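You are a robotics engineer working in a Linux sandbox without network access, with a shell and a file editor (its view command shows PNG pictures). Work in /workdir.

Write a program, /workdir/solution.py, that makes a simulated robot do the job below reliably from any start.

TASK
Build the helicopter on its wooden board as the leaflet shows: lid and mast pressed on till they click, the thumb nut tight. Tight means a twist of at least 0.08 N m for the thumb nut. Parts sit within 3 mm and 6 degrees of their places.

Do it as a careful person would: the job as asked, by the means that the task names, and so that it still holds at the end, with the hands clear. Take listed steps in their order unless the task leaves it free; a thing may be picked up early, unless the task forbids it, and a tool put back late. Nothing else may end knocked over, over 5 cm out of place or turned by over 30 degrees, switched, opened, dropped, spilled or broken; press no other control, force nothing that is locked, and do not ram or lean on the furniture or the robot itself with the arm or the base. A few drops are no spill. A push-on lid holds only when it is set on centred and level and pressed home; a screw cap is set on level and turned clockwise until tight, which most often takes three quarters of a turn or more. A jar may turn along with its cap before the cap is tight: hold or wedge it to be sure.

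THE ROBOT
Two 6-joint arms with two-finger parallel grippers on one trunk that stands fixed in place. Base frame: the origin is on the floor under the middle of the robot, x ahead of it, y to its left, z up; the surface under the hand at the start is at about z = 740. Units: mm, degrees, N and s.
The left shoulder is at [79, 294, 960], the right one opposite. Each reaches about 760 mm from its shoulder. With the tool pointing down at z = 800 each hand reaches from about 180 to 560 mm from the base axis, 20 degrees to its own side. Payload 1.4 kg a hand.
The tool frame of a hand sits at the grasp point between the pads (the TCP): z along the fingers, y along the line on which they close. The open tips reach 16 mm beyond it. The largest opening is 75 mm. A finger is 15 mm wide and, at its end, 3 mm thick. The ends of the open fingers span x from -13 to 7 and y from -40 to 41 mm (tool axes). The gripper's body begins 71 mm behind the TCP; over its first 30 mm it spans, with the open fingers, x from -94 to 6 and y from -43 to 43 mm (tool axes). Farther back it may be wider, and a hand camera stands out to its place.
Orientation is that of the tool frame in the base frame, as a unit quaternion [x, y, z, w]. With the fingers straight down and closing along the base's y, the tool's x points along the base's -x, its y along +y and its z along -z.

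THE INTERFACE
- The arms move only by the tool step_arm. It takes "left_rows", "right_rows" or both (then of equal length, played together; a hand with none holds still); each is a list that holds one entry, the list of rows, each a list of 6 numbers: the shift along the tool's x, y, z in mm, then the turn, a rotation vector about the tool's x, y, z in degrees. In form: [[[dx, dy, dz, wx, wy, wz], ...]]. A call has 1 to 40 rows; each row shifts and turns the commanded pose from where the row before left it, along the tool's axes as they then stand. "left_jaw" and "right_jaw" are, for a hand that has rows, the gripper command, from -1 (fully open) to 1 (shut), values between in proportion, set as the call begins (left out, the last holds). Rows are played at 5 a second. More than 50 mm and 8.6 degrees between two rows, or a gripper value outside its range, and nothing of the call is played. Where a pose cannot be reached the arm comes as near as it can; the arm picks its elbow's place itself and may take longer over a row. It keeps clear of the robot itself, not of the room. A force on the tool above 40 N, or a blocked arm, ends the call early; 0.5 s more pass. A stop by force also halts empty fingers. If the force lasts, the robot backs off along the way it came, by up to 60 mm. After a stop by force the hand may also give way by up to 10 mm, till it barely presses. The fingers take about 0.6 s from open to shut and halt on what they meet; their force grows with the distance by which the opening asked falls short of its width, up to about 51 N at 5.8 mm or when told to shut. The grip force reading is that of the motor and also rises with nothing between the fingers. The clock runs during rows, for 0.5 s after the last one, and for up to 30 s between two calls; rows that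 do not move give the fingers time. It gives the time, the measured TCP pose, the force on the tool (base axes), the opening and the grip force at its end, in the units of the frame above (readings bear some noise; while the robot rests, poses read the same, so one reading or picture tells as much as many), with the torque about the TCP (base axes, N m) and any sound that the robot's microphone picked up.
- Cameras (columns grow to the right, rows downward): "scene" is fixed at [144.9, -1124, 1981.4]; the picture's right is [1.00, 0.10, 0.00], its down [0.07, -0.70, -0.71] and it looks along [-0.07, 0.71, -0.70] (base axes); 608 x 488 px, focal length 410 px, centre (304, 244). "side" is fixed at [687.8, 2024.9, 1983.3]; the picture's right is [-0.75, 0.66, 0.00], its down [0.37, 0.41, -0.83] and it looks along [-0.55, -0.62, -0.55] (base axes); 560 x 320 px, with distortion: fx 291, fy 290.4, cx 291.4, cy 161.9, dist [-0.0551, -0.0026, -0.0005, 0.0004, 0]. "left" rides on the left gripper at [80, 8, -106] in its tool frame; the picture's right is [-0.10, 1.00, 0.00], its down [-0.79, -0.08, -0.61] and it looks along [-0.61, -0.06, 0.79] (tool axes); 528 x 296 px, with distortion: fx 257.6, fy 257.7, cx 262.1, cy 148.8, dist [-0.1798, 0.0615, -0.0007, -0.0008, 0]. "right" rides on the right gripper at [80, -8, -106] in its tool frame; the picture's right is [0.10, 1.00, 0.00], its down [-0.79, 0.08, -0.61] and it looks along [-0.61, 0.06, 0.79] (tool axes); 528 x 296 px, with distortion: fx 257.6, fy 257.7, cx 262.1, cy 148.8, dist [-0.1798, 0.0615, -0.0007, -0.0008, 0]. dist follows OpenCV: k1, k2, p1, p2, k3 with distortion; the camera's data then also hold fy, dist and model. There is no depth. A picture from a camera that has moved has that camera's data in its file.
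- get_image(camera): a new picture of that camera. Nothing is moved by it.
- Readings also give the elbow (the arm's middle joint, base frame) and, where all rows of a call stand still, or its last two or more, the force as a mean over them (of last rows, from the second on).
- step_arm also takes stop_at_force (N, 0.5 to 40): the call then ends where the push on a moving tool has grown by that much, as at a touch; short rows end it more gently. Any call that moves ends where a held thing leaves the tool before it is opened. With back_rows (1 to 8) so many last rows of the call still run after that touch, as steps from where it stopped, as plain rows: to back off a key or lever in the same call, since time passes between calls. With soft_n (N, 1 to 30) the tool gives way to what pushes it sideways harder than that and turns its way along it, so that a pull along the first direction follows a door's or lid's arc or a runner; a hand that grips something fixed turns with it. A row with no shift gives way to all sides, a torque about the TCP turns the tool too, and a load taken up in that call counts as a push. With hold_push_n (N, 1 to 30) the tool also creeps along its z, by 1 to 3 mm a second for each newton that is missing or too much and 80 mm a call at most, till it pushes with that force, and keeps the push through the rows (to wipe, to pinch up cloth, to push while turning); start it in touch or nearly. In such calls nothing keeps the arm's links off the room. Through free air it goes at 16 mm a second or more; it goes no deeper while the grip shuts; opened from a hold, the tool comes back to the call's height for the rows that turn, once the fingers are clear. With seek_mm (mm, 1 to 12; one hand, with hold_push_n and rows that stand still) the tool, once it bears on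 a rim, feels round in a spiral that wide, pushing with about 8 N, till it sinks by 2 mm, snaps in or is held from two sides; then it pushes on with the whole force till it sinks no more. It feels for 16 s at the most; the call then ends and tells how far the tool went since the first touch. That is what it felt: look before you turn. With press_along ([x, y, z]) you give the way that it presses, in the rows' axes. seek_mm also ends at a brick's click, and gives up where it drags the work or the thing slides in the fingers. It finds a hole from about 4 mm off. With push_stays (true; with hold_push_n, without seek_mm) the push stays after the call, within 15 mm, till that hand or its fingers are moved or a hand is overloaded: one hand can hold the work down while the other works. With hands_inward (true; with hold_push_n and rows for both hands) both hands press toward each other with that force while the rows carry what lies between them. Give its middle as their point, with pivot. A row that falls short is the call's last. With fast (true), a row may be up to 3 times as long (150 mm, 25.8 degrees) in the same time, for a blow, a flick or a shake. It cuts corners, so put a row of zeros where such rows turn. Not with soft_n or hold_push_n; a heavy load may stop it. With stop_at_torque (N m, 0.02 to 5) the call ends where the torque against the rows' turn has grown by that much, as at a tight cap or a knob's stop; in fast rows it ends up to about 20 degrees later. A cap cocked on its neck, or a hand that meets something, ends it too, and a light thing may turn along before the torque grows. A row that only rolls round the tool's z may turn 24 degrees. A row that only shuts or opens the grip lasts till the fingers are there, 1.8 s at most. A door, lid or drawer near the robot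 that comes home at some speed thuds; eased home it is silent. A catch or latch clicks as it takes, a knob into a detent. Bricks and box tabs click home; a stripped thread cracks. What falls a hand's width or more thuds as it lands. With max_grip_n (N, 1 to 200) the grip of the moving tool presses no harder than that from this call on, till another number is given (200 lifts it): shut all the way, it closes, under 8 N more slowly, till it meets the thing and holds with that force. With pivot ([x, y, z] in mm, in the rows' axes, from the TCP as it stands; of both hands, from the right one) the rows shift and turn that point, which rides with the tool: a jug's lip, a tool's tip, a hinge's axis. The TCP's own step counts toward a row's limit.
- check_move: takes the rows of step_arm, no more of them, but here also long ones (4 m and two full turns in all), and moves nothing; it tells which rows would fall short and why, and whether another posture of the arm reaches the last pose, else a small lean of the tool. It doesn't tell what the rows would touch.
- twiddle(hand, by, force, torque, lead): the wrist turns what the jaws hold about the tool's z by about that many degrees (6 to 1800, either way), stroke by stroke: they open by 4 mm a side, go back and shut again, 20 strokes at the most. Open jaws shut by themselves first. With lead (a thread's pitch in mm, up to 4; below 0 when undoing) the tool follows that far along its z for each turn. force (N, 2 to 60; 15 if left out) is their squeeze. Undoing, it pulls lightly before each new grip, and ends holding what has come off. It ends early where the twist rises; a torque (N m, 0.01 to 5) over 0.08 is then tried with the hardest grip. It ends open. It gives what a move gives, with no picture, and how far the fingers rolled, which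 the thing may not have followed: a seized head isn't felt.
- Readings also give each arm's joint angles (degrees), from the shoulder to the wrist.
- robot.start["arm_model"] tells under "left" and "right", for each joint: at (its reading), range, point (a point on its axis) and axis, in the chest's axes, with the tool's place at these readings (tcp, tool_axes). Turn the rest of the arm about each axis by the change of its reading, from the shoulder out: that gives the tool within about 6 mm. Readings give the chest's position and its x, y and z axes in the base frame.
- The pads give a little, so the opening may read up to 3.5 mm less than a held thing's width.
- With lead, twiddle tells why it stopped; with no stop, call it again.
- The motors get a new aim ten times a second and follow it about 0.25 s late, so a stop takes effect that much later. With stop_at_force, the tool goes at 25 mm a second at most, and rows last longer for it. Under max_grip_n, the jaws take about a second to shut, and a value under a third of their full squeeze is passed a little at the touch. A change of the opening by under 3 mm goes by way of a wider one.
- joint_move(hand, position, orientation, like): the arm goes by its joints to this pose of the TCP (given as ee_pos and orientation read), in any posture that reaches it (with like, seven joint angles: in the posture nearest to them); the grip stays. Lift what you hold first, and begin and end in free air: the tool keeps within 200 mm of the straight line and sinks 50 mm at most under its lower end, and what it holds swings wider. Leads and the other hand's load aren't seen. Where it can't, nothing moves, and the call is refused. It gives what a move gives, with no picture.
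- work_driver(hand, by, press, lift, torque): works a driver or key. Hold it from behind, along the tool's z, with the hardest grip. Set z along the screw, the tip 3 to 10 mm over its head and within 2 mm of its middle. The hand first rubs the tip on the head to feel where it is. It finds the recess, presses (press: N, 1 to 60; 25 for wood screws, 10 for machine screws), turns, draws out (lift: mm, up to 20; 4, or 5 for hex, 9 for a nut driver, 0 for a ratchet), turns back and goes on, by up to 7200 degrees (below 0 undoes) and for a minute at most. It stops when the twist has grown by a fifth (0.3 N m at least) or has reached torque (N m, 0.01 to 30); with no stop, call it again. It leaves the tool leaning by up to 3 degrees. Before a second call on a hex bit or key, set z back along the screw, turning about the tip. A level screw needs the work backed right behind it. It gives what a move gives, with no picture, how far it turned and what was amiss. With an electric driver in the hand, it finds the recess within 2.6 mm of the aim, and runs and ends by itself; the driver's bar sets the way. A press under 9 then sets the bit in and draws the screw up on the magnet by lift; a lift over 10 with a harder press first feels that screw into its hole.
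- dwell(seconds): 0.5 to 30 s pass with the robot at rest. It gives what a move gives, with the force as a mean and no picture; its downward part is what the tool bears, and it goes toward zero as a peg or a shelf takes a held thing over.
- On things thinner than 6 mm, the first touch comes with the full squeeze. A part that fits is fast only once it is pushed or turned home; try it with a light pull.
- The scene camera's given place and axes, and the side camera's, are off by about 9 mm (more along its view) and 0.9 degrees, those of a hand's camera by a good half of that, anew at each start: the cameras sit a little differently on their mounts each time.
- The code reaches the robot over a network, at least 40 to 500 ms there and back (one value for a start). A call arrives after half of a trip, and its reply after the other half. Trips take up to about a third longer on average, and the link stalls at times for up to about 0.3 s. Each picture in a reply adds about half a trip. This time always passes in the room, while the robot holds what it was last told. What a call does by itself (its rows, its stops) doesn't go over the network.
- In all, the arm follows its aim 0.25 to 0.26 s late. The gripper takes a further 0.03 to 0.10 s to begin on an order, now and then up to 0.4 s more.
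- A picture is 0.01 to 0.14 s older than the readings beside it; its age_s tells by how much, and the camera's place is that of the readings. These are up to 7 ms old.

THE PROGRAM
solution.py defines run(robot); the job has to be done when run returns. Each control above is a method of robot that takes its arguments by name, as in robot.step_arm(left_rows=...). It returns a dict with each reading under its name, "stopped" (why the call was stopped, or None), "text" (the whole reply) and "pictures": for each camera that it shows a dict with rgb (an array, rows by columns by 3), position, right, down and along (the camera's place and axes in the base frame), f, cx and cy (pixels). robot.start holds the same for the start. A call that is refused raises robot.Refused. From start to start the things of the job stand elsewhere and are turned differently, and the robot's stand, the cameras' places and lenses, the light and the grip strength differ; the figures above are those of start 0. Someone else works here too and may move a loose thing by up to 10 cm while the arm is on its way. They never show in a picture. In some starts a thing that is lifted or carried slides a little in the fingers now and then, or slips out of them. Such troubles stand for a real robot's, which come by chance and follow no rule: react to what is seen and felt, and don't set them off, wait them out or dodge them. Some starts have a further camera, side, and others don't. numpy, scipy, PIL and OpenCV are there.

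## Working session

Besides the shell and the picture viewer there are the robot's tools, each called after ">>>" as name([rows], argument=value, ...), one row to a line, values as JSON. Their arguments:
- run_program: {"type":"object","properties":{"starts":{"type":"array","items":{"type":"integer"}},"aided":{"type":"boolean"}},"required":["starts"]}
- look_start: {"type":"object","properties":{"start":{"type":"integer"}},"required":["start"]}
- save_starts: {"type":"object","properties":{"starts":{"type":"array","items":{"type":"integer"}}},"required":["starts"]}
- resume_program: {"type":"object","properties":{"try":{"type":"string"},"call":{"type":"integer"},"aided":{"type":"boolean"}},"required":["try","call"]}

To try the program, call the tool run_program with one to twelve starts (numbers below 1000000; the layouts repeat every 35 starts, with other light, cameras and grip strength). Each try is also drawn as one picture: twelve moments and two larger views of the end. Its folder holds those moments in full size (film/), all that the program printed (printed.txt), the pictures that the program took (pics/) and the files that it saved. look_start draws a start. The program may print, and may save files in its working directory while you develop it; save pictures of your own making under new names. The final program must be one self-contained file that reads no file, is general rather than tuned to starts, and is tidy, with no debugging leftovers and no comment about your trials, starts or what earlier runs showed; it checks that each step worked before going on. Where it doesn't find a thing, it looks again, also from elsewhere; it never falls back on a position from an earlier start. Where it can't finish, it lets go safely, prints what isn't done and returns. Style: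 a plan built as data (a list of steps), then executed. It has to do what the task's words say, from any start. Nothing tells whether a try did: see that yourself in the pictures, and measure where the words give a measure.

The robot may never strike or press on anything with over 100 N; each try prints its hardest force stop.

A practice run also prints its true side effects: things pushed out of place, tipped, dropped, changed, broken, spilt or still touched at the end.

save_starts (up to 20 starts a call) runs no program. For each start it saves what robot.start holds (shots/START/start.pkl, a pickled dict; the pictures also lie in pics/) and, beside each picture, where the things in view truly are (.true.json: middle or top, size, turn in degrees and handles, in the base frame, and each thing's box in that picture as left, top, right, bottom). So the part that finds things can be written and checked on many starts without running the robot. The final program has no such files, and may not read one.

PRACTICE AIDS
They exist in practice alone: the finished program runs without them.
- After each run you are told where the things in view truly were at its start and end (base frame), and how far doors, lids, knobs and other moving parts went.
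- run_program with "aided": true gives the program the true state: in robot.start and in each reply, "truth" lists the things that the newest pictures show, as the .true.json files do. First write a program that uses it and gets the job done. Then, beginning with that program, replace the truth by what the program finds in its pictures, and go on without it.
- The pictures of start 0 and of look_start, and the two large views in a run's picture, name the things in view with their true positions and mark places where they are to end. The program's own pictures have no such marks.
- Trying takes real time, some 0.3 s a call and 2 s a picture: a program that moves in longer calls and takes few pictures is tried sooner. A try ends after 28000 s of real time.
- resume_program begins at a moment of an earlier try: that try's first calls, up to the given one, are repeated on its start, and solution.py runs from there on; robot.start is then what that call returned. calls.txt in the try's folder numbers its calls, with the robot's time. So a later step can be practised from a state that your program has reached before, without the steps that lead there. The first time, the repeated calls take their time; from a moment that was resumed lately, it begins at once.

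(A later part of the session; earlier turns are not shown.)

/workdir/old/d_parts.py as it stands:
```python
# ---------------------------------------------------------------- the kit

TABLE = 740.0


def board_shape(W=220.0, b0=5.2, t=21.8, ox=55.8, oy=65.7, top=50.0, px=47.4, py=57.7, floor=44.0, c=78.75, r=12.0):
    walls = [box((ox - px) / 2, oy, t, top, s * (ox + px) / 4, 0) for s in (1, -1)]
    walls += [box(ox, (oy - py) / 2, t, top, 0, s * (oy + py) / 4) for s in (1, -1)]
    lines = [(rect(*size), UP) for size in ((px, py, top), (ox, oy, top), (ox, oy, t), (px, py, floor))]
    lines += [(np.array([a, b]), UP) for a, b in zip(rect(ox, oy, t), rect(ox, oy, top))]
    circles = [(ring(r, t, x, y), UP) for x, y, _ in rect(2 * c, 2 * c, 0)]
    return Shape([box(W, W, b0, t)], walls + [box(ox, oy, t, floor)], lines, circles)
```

```bash
cd /workdir; cat src/d_parts.py src/f_world.py
```

```text
# ---------------------------------------------------------------- the gripper

# Slices of a finger: tool z, x of its far edge, y of its inner and of its outer face. Its near face is at x = 5.5.
FINGER = [(16.4, -5.2, 0.0, 2.5), (2.5, -20.8, 0.5, 5.1), (-9.8, -30.8, 1.05, 7.4), (-27.5, -45.0, 1.7, 14.9),
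          (-39.5, -55.0, 2.1, 20.0), (-51.5, -80.0, 2.4, 24.7), (-58.0, -86.0, 3.1, 24.7)]
PAD = np.array([0.0, 0.0, 10.0])
WIDEST = 75.0
HOUSING = Shape([], [box(110, 96, -90, -64, -44), drum(36, -170, -90, -44, n=10), box(50, 50, -135, -85, -80),
                     box(38, 54, -126, -88, 84), rod(9, (-14, 0, -140), (80, 0, -115), n=6)], skin=9.0)


@functools.lru_cache(None)
def jaws(opening):
    solids, lines = [box(92, opening + 50, -72, -58, -40.5)], []
    for side in (1, -1):
        slices = [np.array([(x, side * (y + opening / 2), z) for x, y in ((5.5, inner), (5.5, outer), (far, outer), (far, inner))])
                  for z, far, inner, outer in FINGER]
        solids += [np.vstack(slices[:3]), np.vstack(slices[2:5]), np.vstack(slices[4:])]
        for a, b in zip(slices[:5], slices[1:]):
            lines += [(np.array([a[1], b[1]]), X), (np.array([a[3], b[3]]), -side * Y)]
        lines += [(slices[0][:2], X), (slices[0][[0, 3]], -side * Y)]
    return Shape([], solids, lines[:], spacing=0.8, skin=4.0)


def gripper(T, opening):
    return [(jaws(round(opening)), T), (HOUSING, T)]


# ---------------------------------------------------------------- the kit

BOARD_TOP, CRADLE_FLOOR = 22.0, 44.0
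PEG_RADIUS = 22.7


def board_shape():
    t, top, outer, pocket = BOARD_TOP - 0.2, 50.0, (55.8, 65.7), (47.4, 57.7)
    lines = [(rect(*size, z), UP) for size, z in ((pocket, top), (outer, top), (outer, t), (pocket, CRADLE_FLOOR))]
    lines += [(np.array(line), UP) for line in zip(rect(*outer, t), rect(*outer, top))]
    circles = [(ring(12, t, x, y), UP) for x, y, _ in rect(157.5, 157.5, 0)]
    return Shape([box(220, 220, 5.2, t)], walls(outer, pocket, t, top) + [box(*outer, t, CRADLE_FLOOR)], lines, circles, skin=6.0)


def walls(outer, inner, z0, z1):
    (a, b), (c, d) = outer, inner
    return ([box((a - c) / 2, b, z0, z1, s * (a + c) / 4) for s in (1, -1)]
            + [box(a, (b - d) / 2, z0, z1, 0, s * (b + d) / 4) for s in (1, -1)])


def fuselage_shape(shoulder=38.0, top=43.5, a=50.0, b=40.0, c=44.8, d=34.5, t=2.4, divider=43.0):
    lines = [(rect(a, b, top), UP), (rect(c, d, top), UP), (rect(a, b, shoulder), UP)]
    lines += [(np.array([(x, -d / 2, divider), (x, d / 2, divider)]), UP) for x in (t / 2, -t / 2)]
    return Shape([box(56, 46, 0, shoulder)], walls((a, b), (c, d), shoulder, top) + [box(t, d, shoulder, divider)], lines)


def lid_shape(top=22.0, side=6.5, radius=PEG_RADIUS, peg=33.8, middle_side=7.5, middle=32.5):
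    pegs = [apply(flat(0, 0, 0, 45 + 90 * k), box(side, side, top, peg, radius)) for k in range(4)]
    return Shape([box(56, 46, 0, top), box(middle_side, middle_side, top, middle)] + pegs)


def leg_shape(side=14.5, hole=7.6, neck_w=8.3, neck_x=13.3, z0=86.7, z1=96.3, r=2.8, knee_x=25.0, knee_z=91.5,
              ankle_x=88.5, ankle_z=5.0, foot_x=88.5, foot_r=7.8, foot_z=3.5):
    knee = (knee_x, 0, knee_z)
    return Shape([box(side, side, 82, 98), box(neck_x - side / 2, neck_w, z0, z1, (neck_x + side / 2) / 2),
                  drum(foot_r, 0, foot_z, foot_x, n=16), rod(r, (neck_x, 0, knee_z), knee), rod(r, knee, (ankle_x, 0, ankle_z))],
                 [], [(rect(hole, hole, 98), UP), (rect(hole, hole, 82), -UP)])


def holder_shape(width=24.0, x=0.0, length=160.0, base=13.0, base_x=-4.0):
    return Shape([box(width, length, base, 82, x), box(70, 160, 0, base, base_x)],
                 [box(6.5, 6.5, 82, 94, 0, y) for y in HOLDER_PEGS], skin=5.0)


def mast_shape(side=21.0, z0=16.0, z1=19.0, boss=14.0, z2=30.0, r=3.95, top=123.6):
    return Shape([box(side, side, 0, z0), drum(29, z0, z1, n=32), drum(boss, z1, z2), drum(r, z2, top, n=12)])


def ring_shape(r, height, hole):
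    return Shape([drum(r, 0, height)], [], [(ring(hole, height), UP), (ring(hole, 0), -UP)])


def panel_shape(t=3.2, r=12.0, hole=4.35, cells=83.2):
    return Shape([box(90, 90, 0, t), drum(r, t, 16)], [], [(ring(hole, 16), UP), (rect(cells, cells, t), UP)])


def rotor_shape(pitch, r=12.2, hole=4.1, z=8.0, w0=3.0, x1=23.0, w1=4.5, x2=41.0, w2=16.5, x3=75.0, w3=14.5, w4=5.5):
    chords = [np.array([(x, w, z + pitch * w), (x, -w, z - pitch * w)]) for x, w in ((r, w0), (x1, w1), (x2, w2), (x3, w3), (150, w4))]
    blades, lines = [], [(ring(hole, 16), UP), (ring(hole, 0), -UP)]
    for half in (chords, [c * (-1, -1, 1) for c in chords]):
        for a, b in zip(half, half[1:]):
            blades.append(np.vstack([a, b, a - 0.2 * UP, b - 0.2 * UP]))
            lines += [(np.array(line), side * UP) for line in zip(a, b) for side in (1, -1)]
        lines += [(chord, side * UP) for chord in half[3:] for side in (1, -1)]
    return Shape([drum(r, 0, 16)], blades, lines)


def sites(point, width, headings, cost=0.0, axis=UP):
    """Places for the pads: their middle, the line on which they close, the width there and a cost."""
    across = unit(np.cross(Y, axis))
    return [(np.array(point, float), turn(h * unit(axis)) @ across, width, cost) for h in headings]


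class Kind:
    """A sort of part: its shape, colour, the turn after which it looks the same (0: round), and its grasps."""

    def __init__(self, shape, colour, period, grips=(), stands=True, socket=0.0):
        self.shape, self.colour, self.period, self.stands, self.socket = shape, colour, period, stands, socket
        poses, self.width, self.cost = [], [], []
        for point, closing, width, cost in grips:
            first = unit(np.cross(closing, np.cross(closing, UP + 1e-3 * X)))
            for side, angle in itertools.product((1, -1), np.arange(0, 360, 6)):
                z = turn(angle * closing) @ first
                R = np.c_[np.cross(side * closing, z), side * closing, z]
                poses.append(pose(point - R @ PAD, R))
                self.width.append(width)
                self.cost.append(cost)
        self.grasps, self.width, self.cost = np.reshape(poses, (-1, 4, 4)), np.array(self.width), np.array(self.cost)

    def twins(self, T):
        """The poses in which the part looks as it does at T."""
        return [T @ flat(0, 0, 0, yaw) for yaw in range(0, 360, self.period or 15)]


def rod_sites():
    knee, down = np.array([25.0, 0, 91.5]), unit((63.5, 0, -86.5))
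    around = range(0, 180, 15)
    return sum((sites(knee + s * down, 5.6, around, 1.5 + s / 20, down) for s in (12, 30, 55, 80)), [])


AROUND = range(0, 180, 12)
HOLDER_PEGS = (-57.75, -19.25, 19.25, 57.75)
ROTOR_SITES = sites((0, 0, 10.5), 24, range(54, 127, 12)) + sites((0, 0, 19), 24, range(-48, 49, 12), 2.0)
KINDS = {
    "board": Kind(board_shape(), "wood", 180),
    "holder": Kind(holder_shape(), "wood", 360),
    "fuselage": Kind(fuselage_shape(), "grey", 180, sites((0, 0, 22), 46, [90]) + sites((0, 0, 22), 56, [0], 0.4)),
    "cell": Kind(Shape([box(19, 32, 0, 50)]), "green", 180, sites((0, 0, 41), 32, [90]) + sites((0, 0, 41), 19, [0])),
    "lid": Kind(lid_shape(), "white", 180, sites((0, 0, 12), 46, [90]) + sites((0, 0, 12), 56, [0], 0.4)),
    "leg": Kind(leg_shape(), "black", 360, sites((0, 0, 92.5), 14.5, [90]) + rod_sites(), stands=False, socket=82.0),
    "mast": Kind(mast_shape(), "black", 90, sites((0, 0, 78), 8, AROUND)),
    "red rotor": Kind(rotor_shape(0.2), "red", 180, ROTOR_SITES),
    "blue rotor": Kind(rotor_shape(-0.2), "blue", 180, ROTOR_SITES),
    "spacer": Kind(ring_shape(10, 16, 4.4), "yellow", 0, sites((0, 0, 10.5), 20, AROUND)),
    "panel": Kind(panel_shape(), "orange", 90, sites((0, 0, 13.5), 24, AROUND)),
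    "nut": Kind(ring_shape(13.7, 14, 4.3), "grey", 0, sites((0, 0, 10.5), 28, AROUND)),
}


# ---------------------------------------------------------------- estimation

STATES = 200


class Room:
    """The root of all frames. It keeps the covariance of their errors, as a Kalman filter does."""
    T = np.eye(4)

    def __init__(self):
        self.room, self.frames, self.P = self, [], np.zeros((STATES, STATES))

    def slope(self):
        return np.zeros((6, STATES))

    def enrol(self, frame, count):
        first = sum(len(f.slots) for f in self.frames)
        self.frames.append(frame)
        return np.arange(first, first + count)

    def mix(self, slots, rows, noise=0.0):
        """Makes the errors in the slots a linear mix of all errors, and adds fresh noise to them."""
        self.P[slots] = rows @ self.P
        self.P[:, slots] = self.P @ rows.T
        self.P[np.ix_(slots, slots)] += noise


class Frame:
    """An estimated pose that rides on another."""

    def __init__(self, parent, local, sigma):
        self.room = parent.room
        self.slots = self.room.enrol(self, len(sigma))
        self.put(parent, local, sigma)

    @property
    def T(self):
        return self.parent.T @ self.local

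    def put(self, parent, local, sigma):
        self.parent, self.local = parent, local
        self.room.mix(self.slots, np.zeros((len(sigma), STATES)), np.diag(np.square(sigma)))

    def own_slope(self):
        return np.eye(6)

    def slope(self):
        """The frame's step, in its own axes, for each of the errors."""
        H = carry(self.local) @ self.parent.slope()
        H[:, self.slots] += self.own_slope()
        return H

    def correct(self, step):
        self.local = self.local @ step_of(step)

    def seen_from(self, other):
        T = inv(other.T) @ self.T
        return T, self.slope() - carry(T) @ other.slope()

    def doubt(self, other):
        H = self.seen_from(other)[1]
        return H @ self.room.P @ H.T

    def ride(self, parent):
        """Stays where it is, and from now on moves with the new parent."""
        self.local, H = self.seen_from(parent)
        self.parent = parent
        self.room.mix(self.slots, H)

    def rename(self, twin):
        """Takes for its frame another one in which it looks the same."""
        self.room.mix(self.slots, carry(twin) @ np.eye(STATES)[self.slots])
        self.local = self.local @ twin

    def loosen(self, sigma, about=np.eye(4)):
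        """Allows that it has moved a little, in the axes of a pose within its own frame."""
        C = carry(inv(about)) * sigma
        self.room.P[np.ix_(self.slots, self.slots)] += C @ C.T

    def observe(self, other, T, info, pull=0.0):
        """Takes in what is known, in information form, of its step from the pose T within the other frame."""
        P, done = self.room.P, np.zeros(STATES)
        for _ in range(2):
            now, H = self.seen_from(other)
            gain = P @ H.T @ np.linalg.inv(np.eye(6) + info @ H @ P @ H.T)
            step = gain @ (pull + info @ (H @ done - gap(T, now))) - done
            for frame in self.room.frames:
                frame.correct(step[frame.slots])
            done += step
        P = P - gain @ info @ H @ P
        self.room.P = (P + P.T) / 2

    def pin(self, other, T, sigma, about=np.eye(4)):
        """Takes in that it lies at T within the other frame, so closely in the axes of a pose within its own."""
        C = carry(about) / np.array(sigma)[:, None]
        self.observe(other, T, C.T @ C)


class Tool(Frame):
    """Where a tool truly is. The readings miss the joints' zeros, their sag, and play that changes as the arm moves."""
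    ZEROS, SAG = (1, 1, 1, 3, 3, 3), (0.3, 0.3, 2, 2)
    PLAY = np.array([0.15, 0.08, 0.08, 0.15, 0.2, 0.2, 0.4, 0.4, 0.4, 0.1, 0.1, 0.1])

    def __init__(self, room, chain, q):
        self.chain, self.q, self.errors = chain, q, np.zeros(22)
        self.foot = pose(chain.point[0])
        base = Frame(room, self.foot, (8, 8, 6, 0.6, 0.6, 0.1))
        super().__init__(base, self.model(q), np.r_[self.ZEROS, self.SAG, self.PLAY])

    def bend(self, q):
        """By how much the joints differ from their readings."""
        return self.errors[:6] + np.r_[0, self.errors[6:10], 0] * self.chain.weight(q) + self.errors[10:16]

    def model(self, q):
        return inv(self.foot) @ self.chain.forward(q + self.bend(q)) @ step_of(self.errors[16:])

    def own_slope(self):
        J = self.chain.jacobian(self.q + self.bend(self.q))
        return np.c_[J, (J * self.chain.weight(self.q))[:, 1:5], J, np.eye(6)]

    def correct(self, step):
        self.errors += step
        self.local = self.model(self.q)

    def read(self, q, jolt=0.0):
        change = np.abs(q - self.q)
        keep = np.full(12, np.exp(-change.max() / 15 - jolt))
        keep[0] *= np.exp(-change[0] / 0.7)
        slots = self.slots[10:]
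        self.room.mix(slots, keep[:, None] * np.eye(STATES)[slots], np.diag((1 - keep ** 2) * self.PLAY ** 2))
        self.errors[10:] *= keep
        self.q, self.local = q, self.model(q)

    def at(self, q):
        return self.parent.T @ self.model(q)

    def readings_for(self, T):
        """The joint readings that put the tool at a pose, or roughly at each of a stack of poses."""
        true = self.chain.inverse(self.foot @ inv(self.parent.T) @ T @ inv(step_of(self.errors[16:])))
        if true.ndim > 1 or np.isnan(true).any():
            return true - self.errors[:6]
        return true - self.bend(true - self.bend(true))


class Thing(Frame):
    def __init__(self, room, name):
        super().__init__(room, np.eye(4), np.zeros(6))
        self.name, self.kind, self.shape = name, KINDS[name], KINDS[name].shape
        self.known = self.built = False
        self.lift = 25.0 if self.kind.stands else 35.0  # how far it is lifted straight up

    def lies_at(self, T, mm, degrees):
        """It stands upright on the table, about there."""
        self.put(self.room, T, (mm, mm, 0.15, 0.1, 0.1, degrees if self.kind.period else 0))
        self.known = True
```

```bash
cd /workdir; cat src/h_bench.py src/i_route.py src/j_find.py
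```

```text
# ---------------------------------------------------------------- looking and travelling

INVENTORY = ["board", "holder", "fuselage", "lid", "mast", "red rotor", "blue rotor", "panel", "nut"] + 2 * ["cell", "spacer"] + 4 * ["leg"]
LEAFLET = Shape([], [np.vstack([rect(120, 460, 0, 60, -80), rect(10, 460, 300, 115, -80)])], skin=25.0)
MATCHED, SURPRISING = 0.22, 40.0


class Bench:
    """Both arms and all things."""

    def __init__(self, robot):
        self.room = Room()
        self.arms = [Arm(robot, self.room, hand) for hand in ("left", "right")]
        self.things = [Thing(self.room, name) for name in INVENTORY]
        self.board, self.holder = self.things[:2]

    def other(self, arm):
        return self.arms[1 - self.arms.index(arm)]

    def holding(self, thing):
        return next((arm for arm in self.arms if arm.load is thing), None)

    def resting(self, *but):
        return [t for t in self.things if t.known and t not in but and not self.holding(t)]

    def fixtures(self, *but):
        """What stands on the table, and the leaflet, which leans back behind the board and behind all parts."""
        bodies = [(t.shape, t.T) for t in self.resting(*but)]
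        if self.board.known:
            x, y, _ = self.board.T[:3, 3]
            fronts = [apply(t.T, t.shape.corners)[:, 0].max() + 25 for t in self.resting() if -330 < t.T[1, 3] - y < 170]
            bodies.append((LEAFLET, flat(max(x + 195, *fronts), y, TABLE)))
        return bodies

    def screens(self, arm, thing, T, opening):
        """All that may hide a thing from the camera of an arm whose tool is at T."""
        arms = [(*body, 1.5) for body in gripper(T, opening)[:1] + self.other(arm).bodies()[:5]]
        return arms + [(t.shape, t.T, 0.3) for t in self.things if t.known and t is not thing]

    def fit(self, arm, thing):
        """Fits a thing in the arm's last picture and takes it in if it matches. None tells that too little of it shows."""
        view, expected = arm.view, thing.T
        view.T = arm.camera.T
        fit = Fit(view, thing.shape, expected, thing.doubt(arm.camera), self.screens(arm, thing, arm.tool.T, arm.opening))
        if fit.seen < 18:
            return None
        if fit.match < MATCHED or fit.surprise > SURPRISING:
            return False
        keep = np.r_[np.ones(5), thing.kind.period > 0]
        thing.observe(arm.camera, inv(view.T) @ expected, fit.info * np.outer(keep, keep), fit.pull * keep)
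        return True

    def study(self, arm, *wanted):
        """Fits the things in the arm's last picture, the best known first. Tells for each wanted one whether it is there."""
        near = [t for t in self.things if t.known and (t in wanted or norm(t.T[:3, 3] - arm.view.T[:3, 3]) < 400 + t.shape.radius)]
        found = {t: self.fit(arm, t) for t in sorted(near, key=lambda t: np.trace(t.doubt(self.room)) / t.shape.radius ** 2)}
        return [found.get(t) for t in wanted]

    def look(self, arm, *wanted):
        arm.picture()
        return self.study(arm, *wanted)

    def learn_mount(self, arm):
        """Finds the open fingers in the arm's last picture, which tells how its camera sits."""
        for _ in range(2):
            arm.view.T = arm.camera.T
            expected = arm.tool.T
            fit = Fit(arm.view, jaws(round(arm.opening)), expected, arm.tool.doubt(arm.camera))
            if fit.match > MATCHED:
                arm.tool.observe(arm.camera, inv(arm.view.T) @ expected, fit.info, fit.pull)
                return

    def path(self, arm, T, opening):
        """Joint angles by way of which the arm gets to a tool pose with room to spare, or None."""
        obstacles = self.fixtures() + self.other(arm).bodies()
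        load = [(arm.load.shape, arm.load.local)] if arm.load else []
        ends = [arm.q, arm.tool.readings_for(T)]
        if not arm.chain.margin(ends[1]) > 0:
            return None

        def room(q):
            return arm.room_at(arm.tool.at(q), opening, obstacles, load)

        @functools.lru_cache(None)
        def clear(a, b):
            A, B = stops[a], stops[b]
            shares = np.linspace(0, 1, int(np.abs(B - A).max() / 2) + 3)
            line = A + np.random.default_rng(0).permutation(shares)[:, None] * (B - A)
            return all(room(q) >= min(18, *(r - 1 + np.abs(q - end).max() * 0.7 for r, end in zip(rooms, ends))) for q in line)

        def lifted(q, height):
            tool = arm.tool.at(q)
            inward = unit((arm.chain.point[0] - tool[:3, 3]) * (1, 1, 0))
            for pull in (0, 40, 80, 130, 200):
                found = arm.tool.readings_for(shifted(tool, height * UP + pull * inward))
                if arm.chain.margin(found) > 6:
                    return found
            return q

        rooms = [room(q) for q in ends]
        stops = ends + [lifted(q, height) for q in ends for height in (35, 80, 150, 240)]
        stops += [arm.tool.readings_for(backed(arm.tool.at(q), d)) for q in ends for d in (50, 120)]
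        tucked = [np.r_[q[0], -15, 85, 75, 90, q[5]] for q in ends]
        stops += tucked + [(a + b) / 2 for a, b in ((stops[4], stops[8]), tucked)] + [arm.tool.readings_for(arm.home)]
        usable = [k for k in range(2, len(stops)) if arm.chain.margin(stops[k]) > 3]
        routes = [(0, *via, 1) for count in range(3) for via in itertools.permutations(usable, count)]
        routes += [(0, a, 14, 15, b, 1) for a in usable for b in usable]
        routes.sort(key=lambda r: sum(norm((stops[b] - stops[a]) * (1, 1, 1, 0.5, 0.4, 0.3)) + 8 for a, b in zip(r, r[1:])))
        return next(([stops[k] for k in r[1:]] for r in routes if all(clear(a, b) for a, b in zip(r, r[1:]))), None)

    def travel(self, arm, T, opening=None):
        """Takes the tool to a pose through free air; the other arm makes way if it has to."""
        widest = max(arm.opening, opening or 0)
        path = self.path(arm, T, widest)
        if path is None and not self.other(arm).load and T is not arm.home:
            self.park(self.other(arm))
            path = self.path(arm, T, widest)
        if path is None:
            raise Trouble(f"the {arm.hand} arm finds no free way")
        arm.steer(path, 0.7 if arm.load else 1.0, rest=2, opening=opening)

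    def park(self, arm):
        if norm(gap(arm.tool.T, arm.home)) > 30:
            self.travel(arm, arm.home)

    def watch(self, arm, point, subjects, across, keep_off):
        """Takes an empty hand to where its camera shows the subjects well, looking at a point from across a direction."""
        view, cameras, costs = copy.copy(arm.view), [], []
        for distance, heading, rise, roll in itertools.product((185, 225, 275, 340), range(0, 360, 15), (12, 22, 34, 48, 62), (-35, 0, 35)):
            sight = turn((0, 0, heading)) @ turn((0, rise, 0)) @ X
            level = unit(np.cross(UP, sight))
            R = np.c_[level, np.cross(sight, level), sight] @ turn((0, 0, roll)) @ turn((-12, 0, 0))
            cameras.append(pose(point - distance * sight, R))
            costs.append(distance / 90 + 3 * (unit(sight[:2]) @ unit(across[:2])) ** 2 + abs(rise - 28) / 30 + abs(roll) / 150)
        tools = np.array(cameras) @ inv(arm.camera.local)
        costs = costs + 0.5 * arm.strain(tools)
        obstacles, best = self.fixtures() + self.other(arm).bodies() + keep_off, []
        for k in np.argsort(costs):
            if costs[k] > min(best, default=(20,))[0]:
                break
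            if arm.room_at(tools[k], WIDEST, obstacles, reach=30) >= 25:
                view.T = cameras[k]
                shown = [len(Edges(view, t.shape, t.T, self.screens(arm, t, tools[k], WIDEST), 150).P) for t in subjects]
                best.append((costs[k] + sum(60 / (n + 5) for n in shown), k))
        for _, k in sorted(best)[:4]:
            path = self.path(arm, tools[k], WIDEST)
            if path:
                arm.steer(path, rest=2, opening=WIDEST)
                return True
        return False


# ---------------------------------------------------------------- choosing grasps

APPROACH, HOVER = 45.0, 22.0  # how far from a grasp, and from a first touch, travel ends
PICK_SLACK, RELEASE_SLACK = 14.0, 7.0  # how much wider than a thing the jaws open
TIGHT = 1.6

Hold = collections.namedtuple("Hold", "cost arm grasp width spin drop", defaults=(0, 0))


def crowding(room):
    return np.inf if room < TIGHT else (max(7 - room, 0) / 4) ** 2


def cheapest(bounds, extra, tries=400):
    """The index with the least bound plus extra cost, and that sum; the extra is worked out only where it can matter."""
    best = np.inf, None
    for flat_index in np.argsort(bounds, axis=None)[:tries]:
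        index = np.unravel_index(flat_index, bounds.shape)
        if bounds[index] >= best[0] - 0.25:
            break
        best = min(best, (bounds[index] + extra(*index), index), key=lambda pair: pair[0])
    return best


class Options:
    """What each grasp of one arm on a thing costs, at the places where the thing is or may be."""

    def __init__(self, bench, arm, thing, step, goal, afresh=False):
        self.arm, self.thing, self.step, self.kind = arm, thing, step, thing.kind
        self.fixtures, self.goals = bench.fixtures(thing), np.array(thing.kind.twins(goal))
        self.giver = None if afresh else bench.holding(thing)
        if self.giver is arm:
            self.grasps, self.width, self.cost = inv(thing.local)[None], np.array([arm.width]), np.zeros(1)
            self.taking = np.zeros(1)
        else:
            self.grasps, self.width, self.cost = self.kind.grasps, self.kind.width, self.kind.cost
            self.taking = self.strain(thing.T, 0 if self.giver else thing.lift)
        self.fitting = np.array([self.strain(T, step.depth + HOVER) + self.lean(T) for T in self.goals])
        for name in ("take_room", "fit_room", "own_room"):
            setattr(self, name, functools.lru_cache(None)(getattr(self, name)))

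    def lean(self, T):
        return (1 + (T @ self.grasps)[:, 2, 2]) * 3

    def strain(self, T, lift, which=slice(None)):
        """The strain of the grasps with the thing at a pose or a stack of them, on the way in, and lifted."""
        tools = T[..., None, :, :] @ self.grasps[which]
        cost = self.arm.strain(tools)
        good = np.isfinite(cost)
        others = [tools[good] @ pose(-APPROACH * UP), pose(lift * UP) @ tools[good]]
        cost[good] = np.max([cost[good], *(0.5 * self.arm.strain(other) for other in others)], axis=0)
        return cost

    def own_room(self, g):
        """Nothing but the pads may touch the thing."""
        body = [(self.kind.shape, np.eye(4))]
        shut = clearance(gripper(self.grasps[g], self.width[g] + 4), body, 2)
        way = min(clearance(gripper(backed(self.grasps[g], d), self.width[g] + PICK_SLACK), body, 5) for d in (0, 12, 28))
        return 0.0 if self.giver is self.arm or shut > 1 and way > 3 else np.inf

    def way_room(self, T, g, slack, obstacles):
        room = 7.0
        for d in (0, 15, APPROACH):
            if room >= TIGHT:
                room = self.arm.room_at(backed(T @ self.grasps[g], d), self.width[g] + slack, obstacles, reach=room)
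        return room

    def take_room(self, g):
        if self.giver is self.arm:
            return 0.0
        obstacles = self.fixtures + (self.giver.bodies()[:5] if self.giver else [])
        cost = crowding(self.way_room(self.thing.T, g, PICK_SLACK, obstacles) - (4 if self.giver else 0))
        return cost + self.own_room(g) if np.isfinite(cost) else cost

    def fit_room(self, twin, g):
        """The cost of putting the thing in its place, and from how high above it the jaws let it slide down."""
        best, T = (np.inf, 0), self.goals[twin]
        entering = raised(T, self.step.depth) @ self.grasps[g]
        if self.arm.room_at(entering, self.width[g], self.fixtures, reach=2) >= TIGHT:
            for drop in (0, 3, 6, 9, 12, 16, 20, 25, 30):
                if drop <= self.step.drop and drop / 12 < best[0]:
                    best = min(best, (drop / 12 + crowding(self.way_room(raised(T, drop), g, RELEASE_SLACK, self.fixtures)), drop))
        return (best[0] + self.own_room(g), best[1]) if np.isfinite(best[0]) else best

    def hold(self, cost, g, twin=0):
        return Hold(cost, self.arm, self.grasps[g], self.width[g], twin * (self.kind.period or 15), self.fit_room(twin, g)[1])

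    def direct(self):
        """The best grasp that serves both for taking the thing and for fitting it."""
        cost, index = cheapest(self.fitting + self.taking + self.cost,
                               lambda twin, g: self.take_room(g) + (self.fit_room(twin, g)[0] if np.isfinite(self.take_room(g)) else 0), 3000)
        return self.hold(cost, index[1], index[0]) if index else None

    def shortlist(self, bounds, extra, count=24):
        """Some of the best grasps that differ well from each other, with their costs."""
        chosen = {}
        for g in np.argsort(bounds)[:np.isfinite(bounds).sum()]:
            if len(chosen) < count and all(np.abs((self.grasps[g] - self.grasps[other])[:3] * (1, 1, 1, 0.02)).max() > 0.19 for other in chosen):
                cost = bounds[g] + extra(g)
                if np.isfinite(cost):
                    chosen[g] = cost
        return np.array(list(chosen), int), np.array(list(chosen.values()))

    def takers(self):
        return self.shortlist(self.taking + self.cost, self.take_room)

    def fitters(self):
        return self.shortlist(self.fitting.min(0) + self.cost, lambda g: self.fit_room(self.fitting[:, g].argmin(), g)[0])


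def table_places(bench, thing):
    """Free places on the table, among the places where things have stood."""
    hull, places = ConvexHull(bench.footprints).equations, []
    for x, y in itertools.product(range(200, 560, 35), range(-560, 561, 40)):
        if (hull @ (x, y, 1)).max() < -10:
            places += [flat(x, y, TABLE, yaw) for yaw in range(0, 360, 20)]
    fixtures = bench.fixtures(thing)
    return np.array([T for T in places if clearance([(thing.shape, T)], fixtures, 25) >= 25])


def air_places():
    turns = Rotation.random(250, random_state=0).as_matrix()
    return np.array([pose((x, y, z), R) @ pose((-45, 0, -60)) for x, y, z in ((270, 0, 930), (330, 0, 1000), (250, 0, 1040)) for R in turns])


def relay(bench, first, second, places, final=True):
    """The best grasp of a first arm, and a place to bring the thing to, from where a second takes it on."""
    (a, a_cost), (b, b_cost) = first.takers(), second.fitters() if final else second.shortlist(second.cost, second.own_room)
    if not (len(a) and len(b) and len(places)):
        return None
    thing, in_air = first.thing, not first.thing.kind.stands
    lift = 0 if in_air else 25

    @functools.lru_cache(None)
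    def room(options, place, g):
        return crowding(options.way_room(places[place], g, PICK_SLACK, options.fixtures))

    @functools.lru_cache(None)
    def apart(i, j):
        return min(clearance(gripper(backed(first.grasps[a[i]], d), first.width[a[i]] + PICK_SLACK),
                             gripper(backed(second.grasps[b[j]], e), second.width[b[j]] + PICK_SLACK))
                   for d, e in ((0, 0), (0, 25), (25, 0)))

    def extra(place, i, j):
        cost = room(first, place, a[i]) + room(second, place, b[j])
        if in_air and np.isfinite(cost):
            giver = first.arm.links(first.arm.tool.readings_for(places[place] @ first.grasps[a[i]]))
            cost += crowding(second.way_room(places[place], b[j], PICK_SLACK, giver))
        return cost

    bounds = (first.strain(places, lift, a) + a_cost)[:, :, None] + (second.strain(places, lift, b) + b_cost)[:, None]
    if in_air:
        bounds += [[crowding(apart(i, j) - 13) for j in range(len(b))] for i in range(len(a))]
    cost, index = cheapest(bounds, extra, 3000)
    return (Hold(cost + 4, first.arm, first.grasps[a[index[1]]], first.width[a[index[1]]]), places[index[0]]) if index else None


def next_move(bench, thing, step, goal):
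    """The grasp with which the thing goes on, and the place it is to be taken over from, unless it goes straight to its goal."""
    options = [Options(bench, arm, thing, step, goal) for arm in bench.arms]
    giver = bench.holding(thing)
    direct = [o.direct() for o in options if giver in (None, o.arm) or not thing.kind.stands]
    moves = [(hold._replace(cost=hold.cost - 4 * (hold.arm is giver)), None) for hold in direct if hold]
    if min((hold.cost for hold, _ in moves), default=np.inf) > 7:
        places = table_places(bench, thing) if thing.kind.stands else air_places()
        for final in (True, False):
            for first, second in itertools.product(options, options):
                if (final or not moves) and giver in (None, first.arm) and (thing.kind.stands or first is not second):
                    if second.arm is giver:
                        second = Options(bench, giver, thing, step, goal, afresh=True)
                    moves += filter(None, [relay(bench, first, second, places, final)])
    if not moves:
        raise Trouble(f"no grasp of the {thing.name} is within reach")
    return min(moves, key=lambda move: move[0].cost)


# ---------------------------------------------------------------- finding things

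# Where a left tool stands to look over its half of the table: x, y, z, heading, and lean away from the shoulder.
OUTLOOKS = [(340, 130, 960, -25, 0), (430, 80, 940, -25, 12), (215, 130, 935, -60, -10), (440, 300, 960, 0, 8),
            (225, 300, 940, 0, -16), (370, 470, 955, 15, 3), (190, 460, 940, 55, -12)]


def outlook(arm, x, y, z, heading, lean):
    return pose((x, y * arm.outward, z), turn((0, 0, heading * arm.outward)) @ turn((0, -lean, 0)) @ DOWN)


def survey(bench):
    for arm in bench.arms:
        bench.park(arm)
        arm.picture()
        bench.learn_mount(arm)
    for arm in bench.arms:
        for number, place in enumerate(OUTLOOKS):
            bench.travel(arm, outlook(arm, *place), WIDEST if number < 2 else 0)
            arm.picture()
            if number < 2:
                bench.learn_mount(arm)
            discover(bench, arm)
            bench.study(arm)
        bench.park(arm)
    bench.footprints = np.array([t.T[:2, 3] for t in bench.resting()])
```

```bash
cd /workdir; cat src/k_skills.py src/l_main.py tools/hook.py tools/build.py tools/log.py
```

```text
# ---------------------------------------------------------------- handling parts


def check_grip(arm):
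    """Makes sure that the jaws still hold their load."""
    if not -4.5 < arm.opening - arm.width < 2.5:
        thing, arm.load = arm.load, None
        thing.ride(thing.room)
        thing.known = False
        raise Trouble(f"the {thing.name} is not in the jaws, which stand at {arm.opening:.1f} mm")


def look_at_load(bench, arm, *watchers):
    """Finds how the load sits in the jaws; it may have slid."""
    thing = arm.load
    check_grip(arm)
    pad = inv(thing.local) @ pose(PAD)
    thing.loosen((0.3, 0.05, 0.3, 0.2, 0.5, 0.2), pad)
    found = [bench.look(eye, thing)[0] for eye in (arm, *watchers)]
    if False in found:
        thing.loosen((3, 0.2, 3, 2, 8, 2), pad)
        found = [bench.fit(eye, thing) for eye in (arm, *watchers)]
    return True in found


def take(bench, hold, thing):
    """Takes a thing from where it rests, or from the other hand."""
    arm, giver, planned = hold.arm, bench.holding(thing), thing.T
    bench.travel(arm, backed(thing.T @ hold.grasp, APPROACH), hold.width + PICK_SLACK)
    for distance in (APPROACH, 14, 0):
        arm.settle(backed(thing.T @ hold.grasp, distance), 2.0 if distance else 0.8)
        if giver and distance:
            look_at_load(bench, giver)
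        found, = bench.look(arm, thing)
        if found is False or norm(thing.T[:3, 3] - planned[:3, 3]) > 25:
            arm.glide(backed(arm.tool.T, APPROACH - distance))
            thing.known = giver is not None
            raise Trouble(f"the {thing.name} is not where it was")
    arm.settle(thing.T @ hold.grasp, 0.7)
    arm.jaws(0)
    if not -4.5 < arm.opening - hold.width < 2.5:
        width = arm.opening
        arm.jaws(hold.width + PICK_SLACK)
        arm.glide(backed(arm.tool.T, APPROACH))
        thing.known = giver is not None
        raise Trouble(f"the jaws missed the {thing.name} and stood at {width:.1f} mm")
    pad = hold.grasp @ pose(PAD)
    thing.ride(arm.tool)
    thing.loosen((0.7, 1.5, 0.7, 1.5, 1.5, 1.5), pad)
    thing.pin(arm.tool, inv(hold.grasp), (3, 0.25, 3, 1, 4, 1), pad)
    arm.load, arm.width = thing, hold.width
    if giver:
        let_go(giver, PICK_SLACK)
    else:
        arm.glide(raised(arm.tool.T, thing.lift), 0.15)
    look_at_load(bench, arm)


def let_go(arm, slack):
    """Opens the jaws and draws them back."""
    thing, arm.load = arm.load, None
    if thing.parent is arm.tool:
        thing.ride(thing.room)
    arm.jaws(arm.width + slack)
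    arm.glide(backed(arm.tool.T, 15), 0.15, rest=0)
    arm.glide(backed(arm.tool.T, APPROACH - 15))


def set_down(bench, arm, T):
    """Stands the load on the table."""
    thing = arm.load
    bench.travel(arm, raised(T, 25) @ inv(thing.local))
    look_at_load(bench, arm)
    arm.settle(raised(T, 5) @ inv(thing.local), 1.0)
    arm.glide(raised(T, -1.5) @ inv(thing.local), 0.1)
    x, y, _ = thing.T[:3, 3]
    yaw = yaw_of(thing.T)
    let_go(arm, PICK_SLACK)
    thing.lies_at(flat(x, y, TABLE, yaw), 2.5, 4)
    bench.look(arm, thing)


class Fitting:
    """The putting of an arm's load into its place."""

    def __init__(self, bench, hold, step, base):
        self.bench, self.arm, self.thing, self.drop = bench, hold.arm, hold.arm.load, hold.drop
        self.step, self.base = step, base
        self.watchers = []
        self.thing.rename(flat(0, 0, 0, -hold.spin))

    def tool_at(self, height):
        return self.base.T @ raised(self.step.at, height) @ inv(self.thing.local)

    def miss(self):
        """How far the part is from its place: shift and turn in the place's axes, taken at its socket."""
        socket = pose(self.thing.kind.socket * UP)
        miss = gap(self.base.T @ self.step.at @ socket, self.thing.T @ socket)
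        return miss * np.r_[np.ones(5), self.thing.kind.period > 0]

    def approach(self):
        """Brings the part over its place, and the other hand's camera to the side of it."""
        bench, arm, depth = self.bench, self.arm, self.step.depth
        bench.travel(arm, self.tool_at(depth + HOVER))
        look_at_load(bench, arm)
        watcher, joint = bench.other(arm), apply(self.base.T @ self.step.at, (0, 0, depth + self.thing.kind.socket))
        sweep = [body for T in (self.tool_at(depth), self.tool_at(self.drop), backed(self.tool_at(self.drop), APPROACH))
                 for body in gripper(T, WIDEST) + arm.links(arm.tool.readings_for(T))]
        if not watcher.load and bench.watch(watcher, joint, [self.base, self.thing], joint - arm.camera.T[:3, 3], sweep):
            self.watchers = [watcher]
            bench.look(watcher, self.base, self.thing)

    def align(self):
        """Centres the part just above its place."""
        for _ in range(5):
            self.arm.settle(self.tool_at(self.step.depth + 3.5), 0.4, apply(self.thing.local, self.thing.kind.socket * UP))
            look_at_load(self.bench, self.arm, *self.watchers)
            miss = self.miss()
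            if norm(miss[:2]) < 0.55 and norm(miss[3:]) < 1.0:
                return

    def lower(self, end):
        """Lowers the part in short steps, to the end height or until it is held up. Tells the height it got to."""
        arm, height = self.arm, self.miss()[2]
        self.trim = arm.aim - arm.q
        while height > end:
            height = max(end, height - (2.5 if height > self.step.depth - 6 else 9))
            arm.steer([arm.tool.readings_for(self.tool_at(height)) + self.trim], 0.1)
            if self.miss()[2] - height > 3:
                break
        return self.miss()[2]

    def press(self, force):
        """Pushes the part straight down, the harder bit by bit, until it clicks."""
        arm, arm.heard = self.arm, ""
        for push in np.arange(3, force + 1, 3.0):
            seat = arm.tool.readings_for(self.tool_at(max(self.miss()[2] - 1, 0))) + self.trim
            arm.steer([seat + arm.bearing(apply(arm.tool.T, PAD), -push * UP)], 0.1)
            if "click" in arm.heard:
                break
        arm.steer([arm.tool.readings_for(self.tool_at(max(self.miss()[2], 0))) + self.trim], 0.1)
        arm.tool.read(arm.q, 2.0)
        return "click" in arm.heard

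    def enter(self):
        """Gets the part into its guide and down to where it is let go."""
        for attempt in range(4):
            self.align()
            height = self.lower(self.drop - 1.5 * (self.drop == 0))
            if height < max(self.drop + 1.5, min(self.step.depth - 4, 10)):
                return
            print(f"The {self.thing.name} was held up {height:.1f} mm above its place.")
            self.arm.steer([self.arm.tool.readings_for(self.tool_at(self.step.depth + 5)) + self.trim], 0.2)
            self.arm.tool.read(self.arm.q, 2.0)
        self.arm.glide(self.tool_at(self.step.depth + HOVER))
        raise Trouble(f"the {self.thing.name} does not go in")

    def confirm(self):
        """Looks whether the part, let go, sits in its place."""
        bench, thing, step = self.bench, self.thing, self.step
        thing.put(self.base, step.at, (0.7, 0.7, 3 + self.drop / 2, 1.5, 1.5, 3 if thing.kind.period else 0))
        found = [bench.look(eye, thing)[0] for eye in (self.arm, *self.watchers)]
        miss = self.miss()
        if True not in found or norm(miss[:3]) > 2.6 or norm(miss[3:5]) > 4:
            raise Trouble(f"the {thing.name} does not sit in its place")
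        thing.pin(self.base, step.at, (0.6, 0.6, 0.4, 0.5, 0.5, 10))
        thing.built = True

    def run(self):
        self.approach()
        self.enter()
        if self.step.finish == "click" and not self.press(30):
            print(f"The {self.thing.name} has not clicked.")
        let_go(self.arm, RELEASE_SLACK)
        self.confirm()


def build(bench, step):
    """Makes one move toward a step's end: takes the part, passes it on, or fits it. Tells whether the step is done."""
    base = next(t for t in bench.things if t.name == step.base)
    goal = base.T @ step.at
    spare = [t for t in bench.things if t.name == step.part and not t.built]
    thing = min(spare, key=lambda t: (not bench.holding(t), not t.known, norm(t.T[:3, 3] - goal[:3, 3])))
    if not thing.known:
        find_again(bench, thing)
    hold, place = next_move(bench, thing, step, goal)
    if hold.arm.load is not thing:
        take(bench, hold, thing)
    elif place is None:
        Fitting(bench, hold, step, base).run()
    if place is not None and thing.kind.stands:
        set_down(bench, hold.arm, place)
    elif place is not None:
        bench.travel(hold.arm, place @ inv(thing.local))
    return thing.built


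# ---------------------------------------------------------------- the plan

# A part goes to the pose `at` in the frame of its base. It first touches `depth` mm above that, and may slide the last `drop` mm.
Step = collections.namedtuple("Step", "part base at depth drop finish", defaults=(0, None))

PLAN = [
    Step("fuselage", "board", flat(0, 0, CRADLE_FLOOR, 90), 6),
    Step("cell", "fuselage", flat(11.8, 0, 3), 41, 20),
    Step("cell", "fuselage", flat(-11.8, 0, 3), 41, 20),
    Step("lid", "fuselage", flat(0, 0, 38), 15, 0, "click"),
    *(Step("leg", "lid", flat(0, 0, 0, yaw) @ flat(PEG_RADIUS, 0, -60), 13, 6) for yaw in (-45, -135, 45, 135)),
    Step("mast", "lid", flat(0, 0, 22, -90), 16, 0, "click"),
    Step("red rotor", "mast", flat(0, 0, 30, -75), 94, 30),
    Step("spacer", "mast", flat(0, 0, 46), 78, 30),
    Step("blue rotor", "mast", flat(0, 0, 62, 35), 62, 30),
    Step("spacer", "mast", flat(0, 0, 78), 46, 25),
    Step("panel", "mast", flat(0, 0, 94), 30, 12),
    Step("nut", "mast", flat(0, 0, 110), 14, 0, "screw"),
]


def carry_out(bench, step):
    troubles = 0
    for _ in range(16):
        try:
            if build(bench, step):
                return True
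        except Trouble as trouble:
            print(f"Trouble: {trouble}.")
            troubles += 1
            if troubles > 4:
                break
    return False


def run(robot):
    bench = Bench(robot)
    survey(bench)
    for number, step in enumerate(PLAN):
        if not carry_out(bench, step):
            print("Not done:", ", ".join(left.part for left in PLAN[number:]))
            break
    else:
        print("The helicopter is built.")
    for arm in bench.arms:
        bench.park(arm)
# ================= development hook =================
import pickle, os, time
_NAMES={'fuselage':'fuselage','flight cell':'cell','landing leg':'leg','red rotor':'red rotor','blue rotor':'blue rotor','mast spacer':'spacer','solar panel':'panel','fuselage lid':'lid','rotor mast':'mast','thumb nut':'nut','leg holder':'holder','build board':'board'}
class _D: calls=0; pics=0; truth=[]; f=None; bench=None; clock=0; start=None
def _log(**k):
    pickle.dump(dict(k,call=_D.calls,clock=_D.clock),_D.f); _D.f.flush()
class _Robot:
    def __init__(s,r,start): s.r=r; s.start=start; s.Refused=r.Refused
    def __getattr__(s,n):
        def call(**k):
            out=getattr(s.r,n)(**k); _D.calls+=1
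            if 'truth' in out: _D.truth=out['truth']
            _D.clock=out.get('clock',_D.clock)
            if n=='get_image': _D.pics+=1; _log(t='image',n=_D.pics,hand=k['camera'],truth=out.get('truth'),p={a:b for a,b in out['pictures'][k['camera']].items() if a!='rgb'})
            else: _log(t='call',name=n,k=k,r={a:b for a,b in out.items() if a not in('pictures','truth')},aims={a.hand:a.aim for a in _D.bench.arms} if _D.bench else None)
            return out
        return call
def _snap(b): return dict(things=[(t.name,t.T,t.known,t.built) for t in b.things],arms=[(a.tool.T,a.camera.T,a.opening,a.q,a.tool.errors.copy()) for a in b.arms])
_Fit=Fit
class Fit(_Fit):
    def __init__(s,view,shape,expected,doubt,*a,**k):
        _Fit.__init__(s,view,shape,expected,doubt,*a,**k); s.expected=expected; s.sigma=np.sqrt(np.abs(np.diag(doubt))); _D.fit=s
_fit=Bench.fit
def _fit2(b,arm,thing,*a,**k):
    out=_fit(b,arm,thing,*a,**k); f=_D.fit
    if f.seen: _log(t='fit',hand=arm.hand,i=b.things.index(thing),name=thing.name,ok=out,match=f.match,seen=f.seen,surprise=getattr(f,'surprise',0),step=gap(f.expected,f.T),sigma=f.sigma,rel=inv(arm.view.T)@f.T,n=arm.shot)
    return out
Bench.fit=_fit2
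_picture=Arm.picture
def _picture2(a):
    v=_picture(a); a.shot=_D.pics; return v
Arm.picture=_picture2
_study=Bench.study
def _study2(b,arm,*w):
    out=_study(b,arm,*w); _log(t='look',hand=arm.hand,n=arm.shot,wanted=[b.things.index(t) for t in w],out=out,**_snap(b)); return out
Bench.study=_study2
def _true(t):
    n=_NAMES.get(t['name']); T=flat(*t['centre'][:2],TABLE,t['yaw'])
    return n,T@{'leg':flat(-43.5,0,0),'board':flat(0,0,0,90),'holder':flat(0,4,0,90)}.get(n,np.eye(4))
def _discover(b,arm):
    for t in _D.truth:
        n,T=_true(t)
        if n and not any(x.name==n and x.known and norm(x.T[:3,3]-T[:3,3])<19 for x in b.things):
            x=next((x for x in b.things if x.name==n and not x.known),None)
            if x: x.lies_at(T,*((.3,.3) if n=='board' else (2,2)))
def _find_again(b,thing):
    _discover(b,None)
    if not thing.known: raise Trouble('lost '+thing.name)
if 'discover' not in globals() or TRUTH: discover=_discover; find_again=_find_again
def _save(b,k):
    fr=b.room.frames
    pickle.dump(dict(P=b.room.P,frames=[(fr.index(f.parent) if f.parent is not b.room else -1,f.local,{n:getattr(f,n) for n in('errors','q','known','built') if hasattr(f,n)}) for f in fr],
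        arms=[(a.aim,a.opening,b.things.index(a.load) if a.load else None,a.width) for a in b.arms],foot=b.footprints,calls=_D.calls,step=k,clock=_D.clock,
        start={n:v for n,v in _D.start.items() if n!='truth'},extra={n:v for n,v in vars(b).items() if n.startswith('memo')}),open(f'state{k}.pkl','wb'))
def _restore(b,s):
    fr=b.room.frames; b.room.P=s['P']; b.footprints=s['foot']; vars(b).update(s['extra'])
    for f,(p,local,d) in zip(fr,s['frames']): f.parent=fr[p] if p>=0 else b.room; f.local=local; vars(f).update(d)
    for a,(aim,o,l,w) in zip(b.arms,s['arms']): a.aim,a.opening,a.load,a.width=aim,o,None if l is None else b.things[l],w
_next_move=next_move
def next_move(b,thing,step,goal):
    t=time.process_time(); hold,place=_next_move(b,thing,step,goal)
    _log(t='note',text=f"plan {thing.name} {hold.arm.hand} cost {hold.cost:.1f} drop {hold.drop} tilt {180-tilt_of(thing.T@hold.grasp):.0f} pad {apply(hold.grasp,PAD).round()} relay {None if place is None else place[:3,3].round()} cpu {time.process_time()-t:.0f}")
    return hold,place
_print=print
def print(*a):
    _print(f'[{_D.calls}]',*a,flush=True); _log(t='note',text=' '.join(map(str,a)))
_miss=Fitting.miss
def _miss2(s):
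    m=_miss(s)
    if getattr(s,'_last',None)!=(_D.calls): _log(t='miss',m=m); s._last=_D.calls
    return m
Fitting.miss=_miss2
_carry_out=carry_out; _survey=survey; _run=run
def carry_out(b,step):
    k=[i for i,x in enumerate(PLAN) if x is step][0]
    if k<_D.first: return True
    _save(b,k)
    if k>=LAST: return False
    ok=_carry_out(b,step); print(k,step.part,'ok' if ok else 'FAILED',f't={_D.clock:.0f} pics={_D.pics} cpu={time.process_time():.0f}')
    return ok
def survey(b):
    _D.bench=b
    if _D.state: _restore(b,_D.state)
    else: _survey(b)
def run(robot):
    _D.f=open('log.pkl','wb'); _D.state=pickle.load(open(RESUME,'rb')) if RESUME else None
    _D.first=_D.state['step'] if RESUME else 0; _D.calls=_D.state['calls'] if RESUME else 0
    _D.start=_D.state['start'] if RESUME else robot.start; _D.truth=robot.start.get('truth',[])
    _run(_Robot(robot,_D.start))
"""build.py            -> clean solution.py
   build.py dev [LAST=n] [RESUME=path] [TRUTH=1] [extra.py]"""
import sys,glob
src=''.join(open(f).read() for f in sorted(glob.glob('/workdir/src/*.py'))).rstrip()+'\n'
if sys.argv[1:]:
    o=dict(LAST='99',RESUME='',TRUTH='0'); o.update(a.split('=') for a in sys.argv[2:] if '=' in a)
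    src+=f"\n\nLAST={o['LAST']}; RESUME={o['RESUME']!r}; TRUTH={o['TRUTH']}\n"+open('/workdir/tools/hook.py').read()
    for f in sys.argv[2:]:
        if f.endswith('.py'): src+='\n\n'+open(f).read()
open('/workdir/solution.py','w').write(src)
compile(src,'solution.py','exec'); print(len(src.splitlines()),'lines')
import sys; sys.path.insert(0,'/workdir/tools')
from dev import *
def load(run):
    d=glob.glob(f'/workdir/runs/{run}*')[0]; L=[]
    with open(d+'/log.pkl','rb') as f:
        while True:
            try: L.append(pickle.load(f))
            except Exception: break
    return d,L
def fm(v,p=1): return ' '.join(f'{x:.{p}f}' for x in v)
def view_of(d,L,look):
    im=[e for e in L if e['t']=='image' and e['n']==look['n']][0]
    fs=sorted(f for f in glob.glob(d+'/pics/*_left.png')+glob.glob(d+'/pics/*_right.png') if not os.path.basename(f).startswith('000'))
    fs.sort(key=lambda f:int(os.path.basename(f).split('_')[0]))
    f=fs[look['n']-1-sum(e['t']=='image' for e in L)+len(fs)]
    return View(dict(im['p'],rgb=cv2.imread(f)[:,:,::-1]),look['arms'][look['hand']=='right'][1])
def draw(d,L,look,crop=None,size=(528,296),only=None,gam=0.7,dot=10):
    v=view_of(d,L,look); k=int(look['hand']=='right'); a=look['arms']
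    order=look['wanted'][::-1]+[i for i in range(len(look['things'])) if i not in look['wanted']]
    if only: order=only
    B=[(KINDS[look['things'][i][0]].shape,look['things'][i][1]) for i in order if look['things'][i][2]]
    scr=[(*g,1.5) for g in gripper(a[k][0],a[k][2])[:1]+gripper(a[1-k][0],a[1-k][2])]
    return overlay(v,B,scr,crop=crop,size=size,gam=gam,dot=dot,pad=25)
def show(run,calls,crop=None,cols=3,size=(528,296),out='/workdir/tmp/m.png',**k):
    d,L=load(run); looks=[e for e in L if e['t']=='look' and e['call'] in calls]
    montage([draw(d,L,e,crop,size,**k) for e in looks],out,cols,1,[f"{e['call']} {e['hand']}" for e in looks])
if __name__=='__main__':
    d,L=load(sys.argv[1]); a,b=int(sys.argv[2]),int(sys.argv[3]); what=sys.argv[4] if len(sys.argv)>4 else 'cfmn'
    ch={h:Chain(pickle.load(open(glob.glob(d+'/state*.pkl')[0],'rb'))['start'],h) for h in('left','right')}
    wanted={(e['n'],i) for e in L if e['t']=='look' for i in e['wanted']}
    for e in L:
        if not a<=e['call']<=b: continue
        if e['t']=='call' and 'c' in what and e['name']=='step_arm':
            h='left' if 'left_rows' in e['k'] else 'right'; r=e['r']; T=reading(r,h)
            print(e['call'],h[0],len(e['k'][h+'_rows'][0]),'p',fm(T[:3,3]),'lag',fm(T[:3,3]-ch[h].forward(e['aims'][h])[:3,3]),'dq',fm(ch[h].inverse(T)-e['aims'][h]),'F',fm(r[h+'_ft_force'],0),'w',r[h+'_gripper_width'],r['stopped'] or '',*[v for k,v in r.items() if 'sound' in k])
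        if e['t']=='fit' and ('F' in what or 'f' in what and ((e['n'],e['i']) in wanted or e['ok'] is False)):
            print(f"{e['call']}   {e['hand'][0]} {e['name']}{e['i']} {e['ok']} m{e['match']:.2f} n{e['seen']} s{e['surprise']:.0f} step",fm(e['step']),'sig',fm(e['sigma']))
        if e['t']=='miss' and 'm' in what: print('      miss',fm(e['m']))
        if e['t']=='note' and 'n' in what: print(e['call'],'##',e['text'])
```

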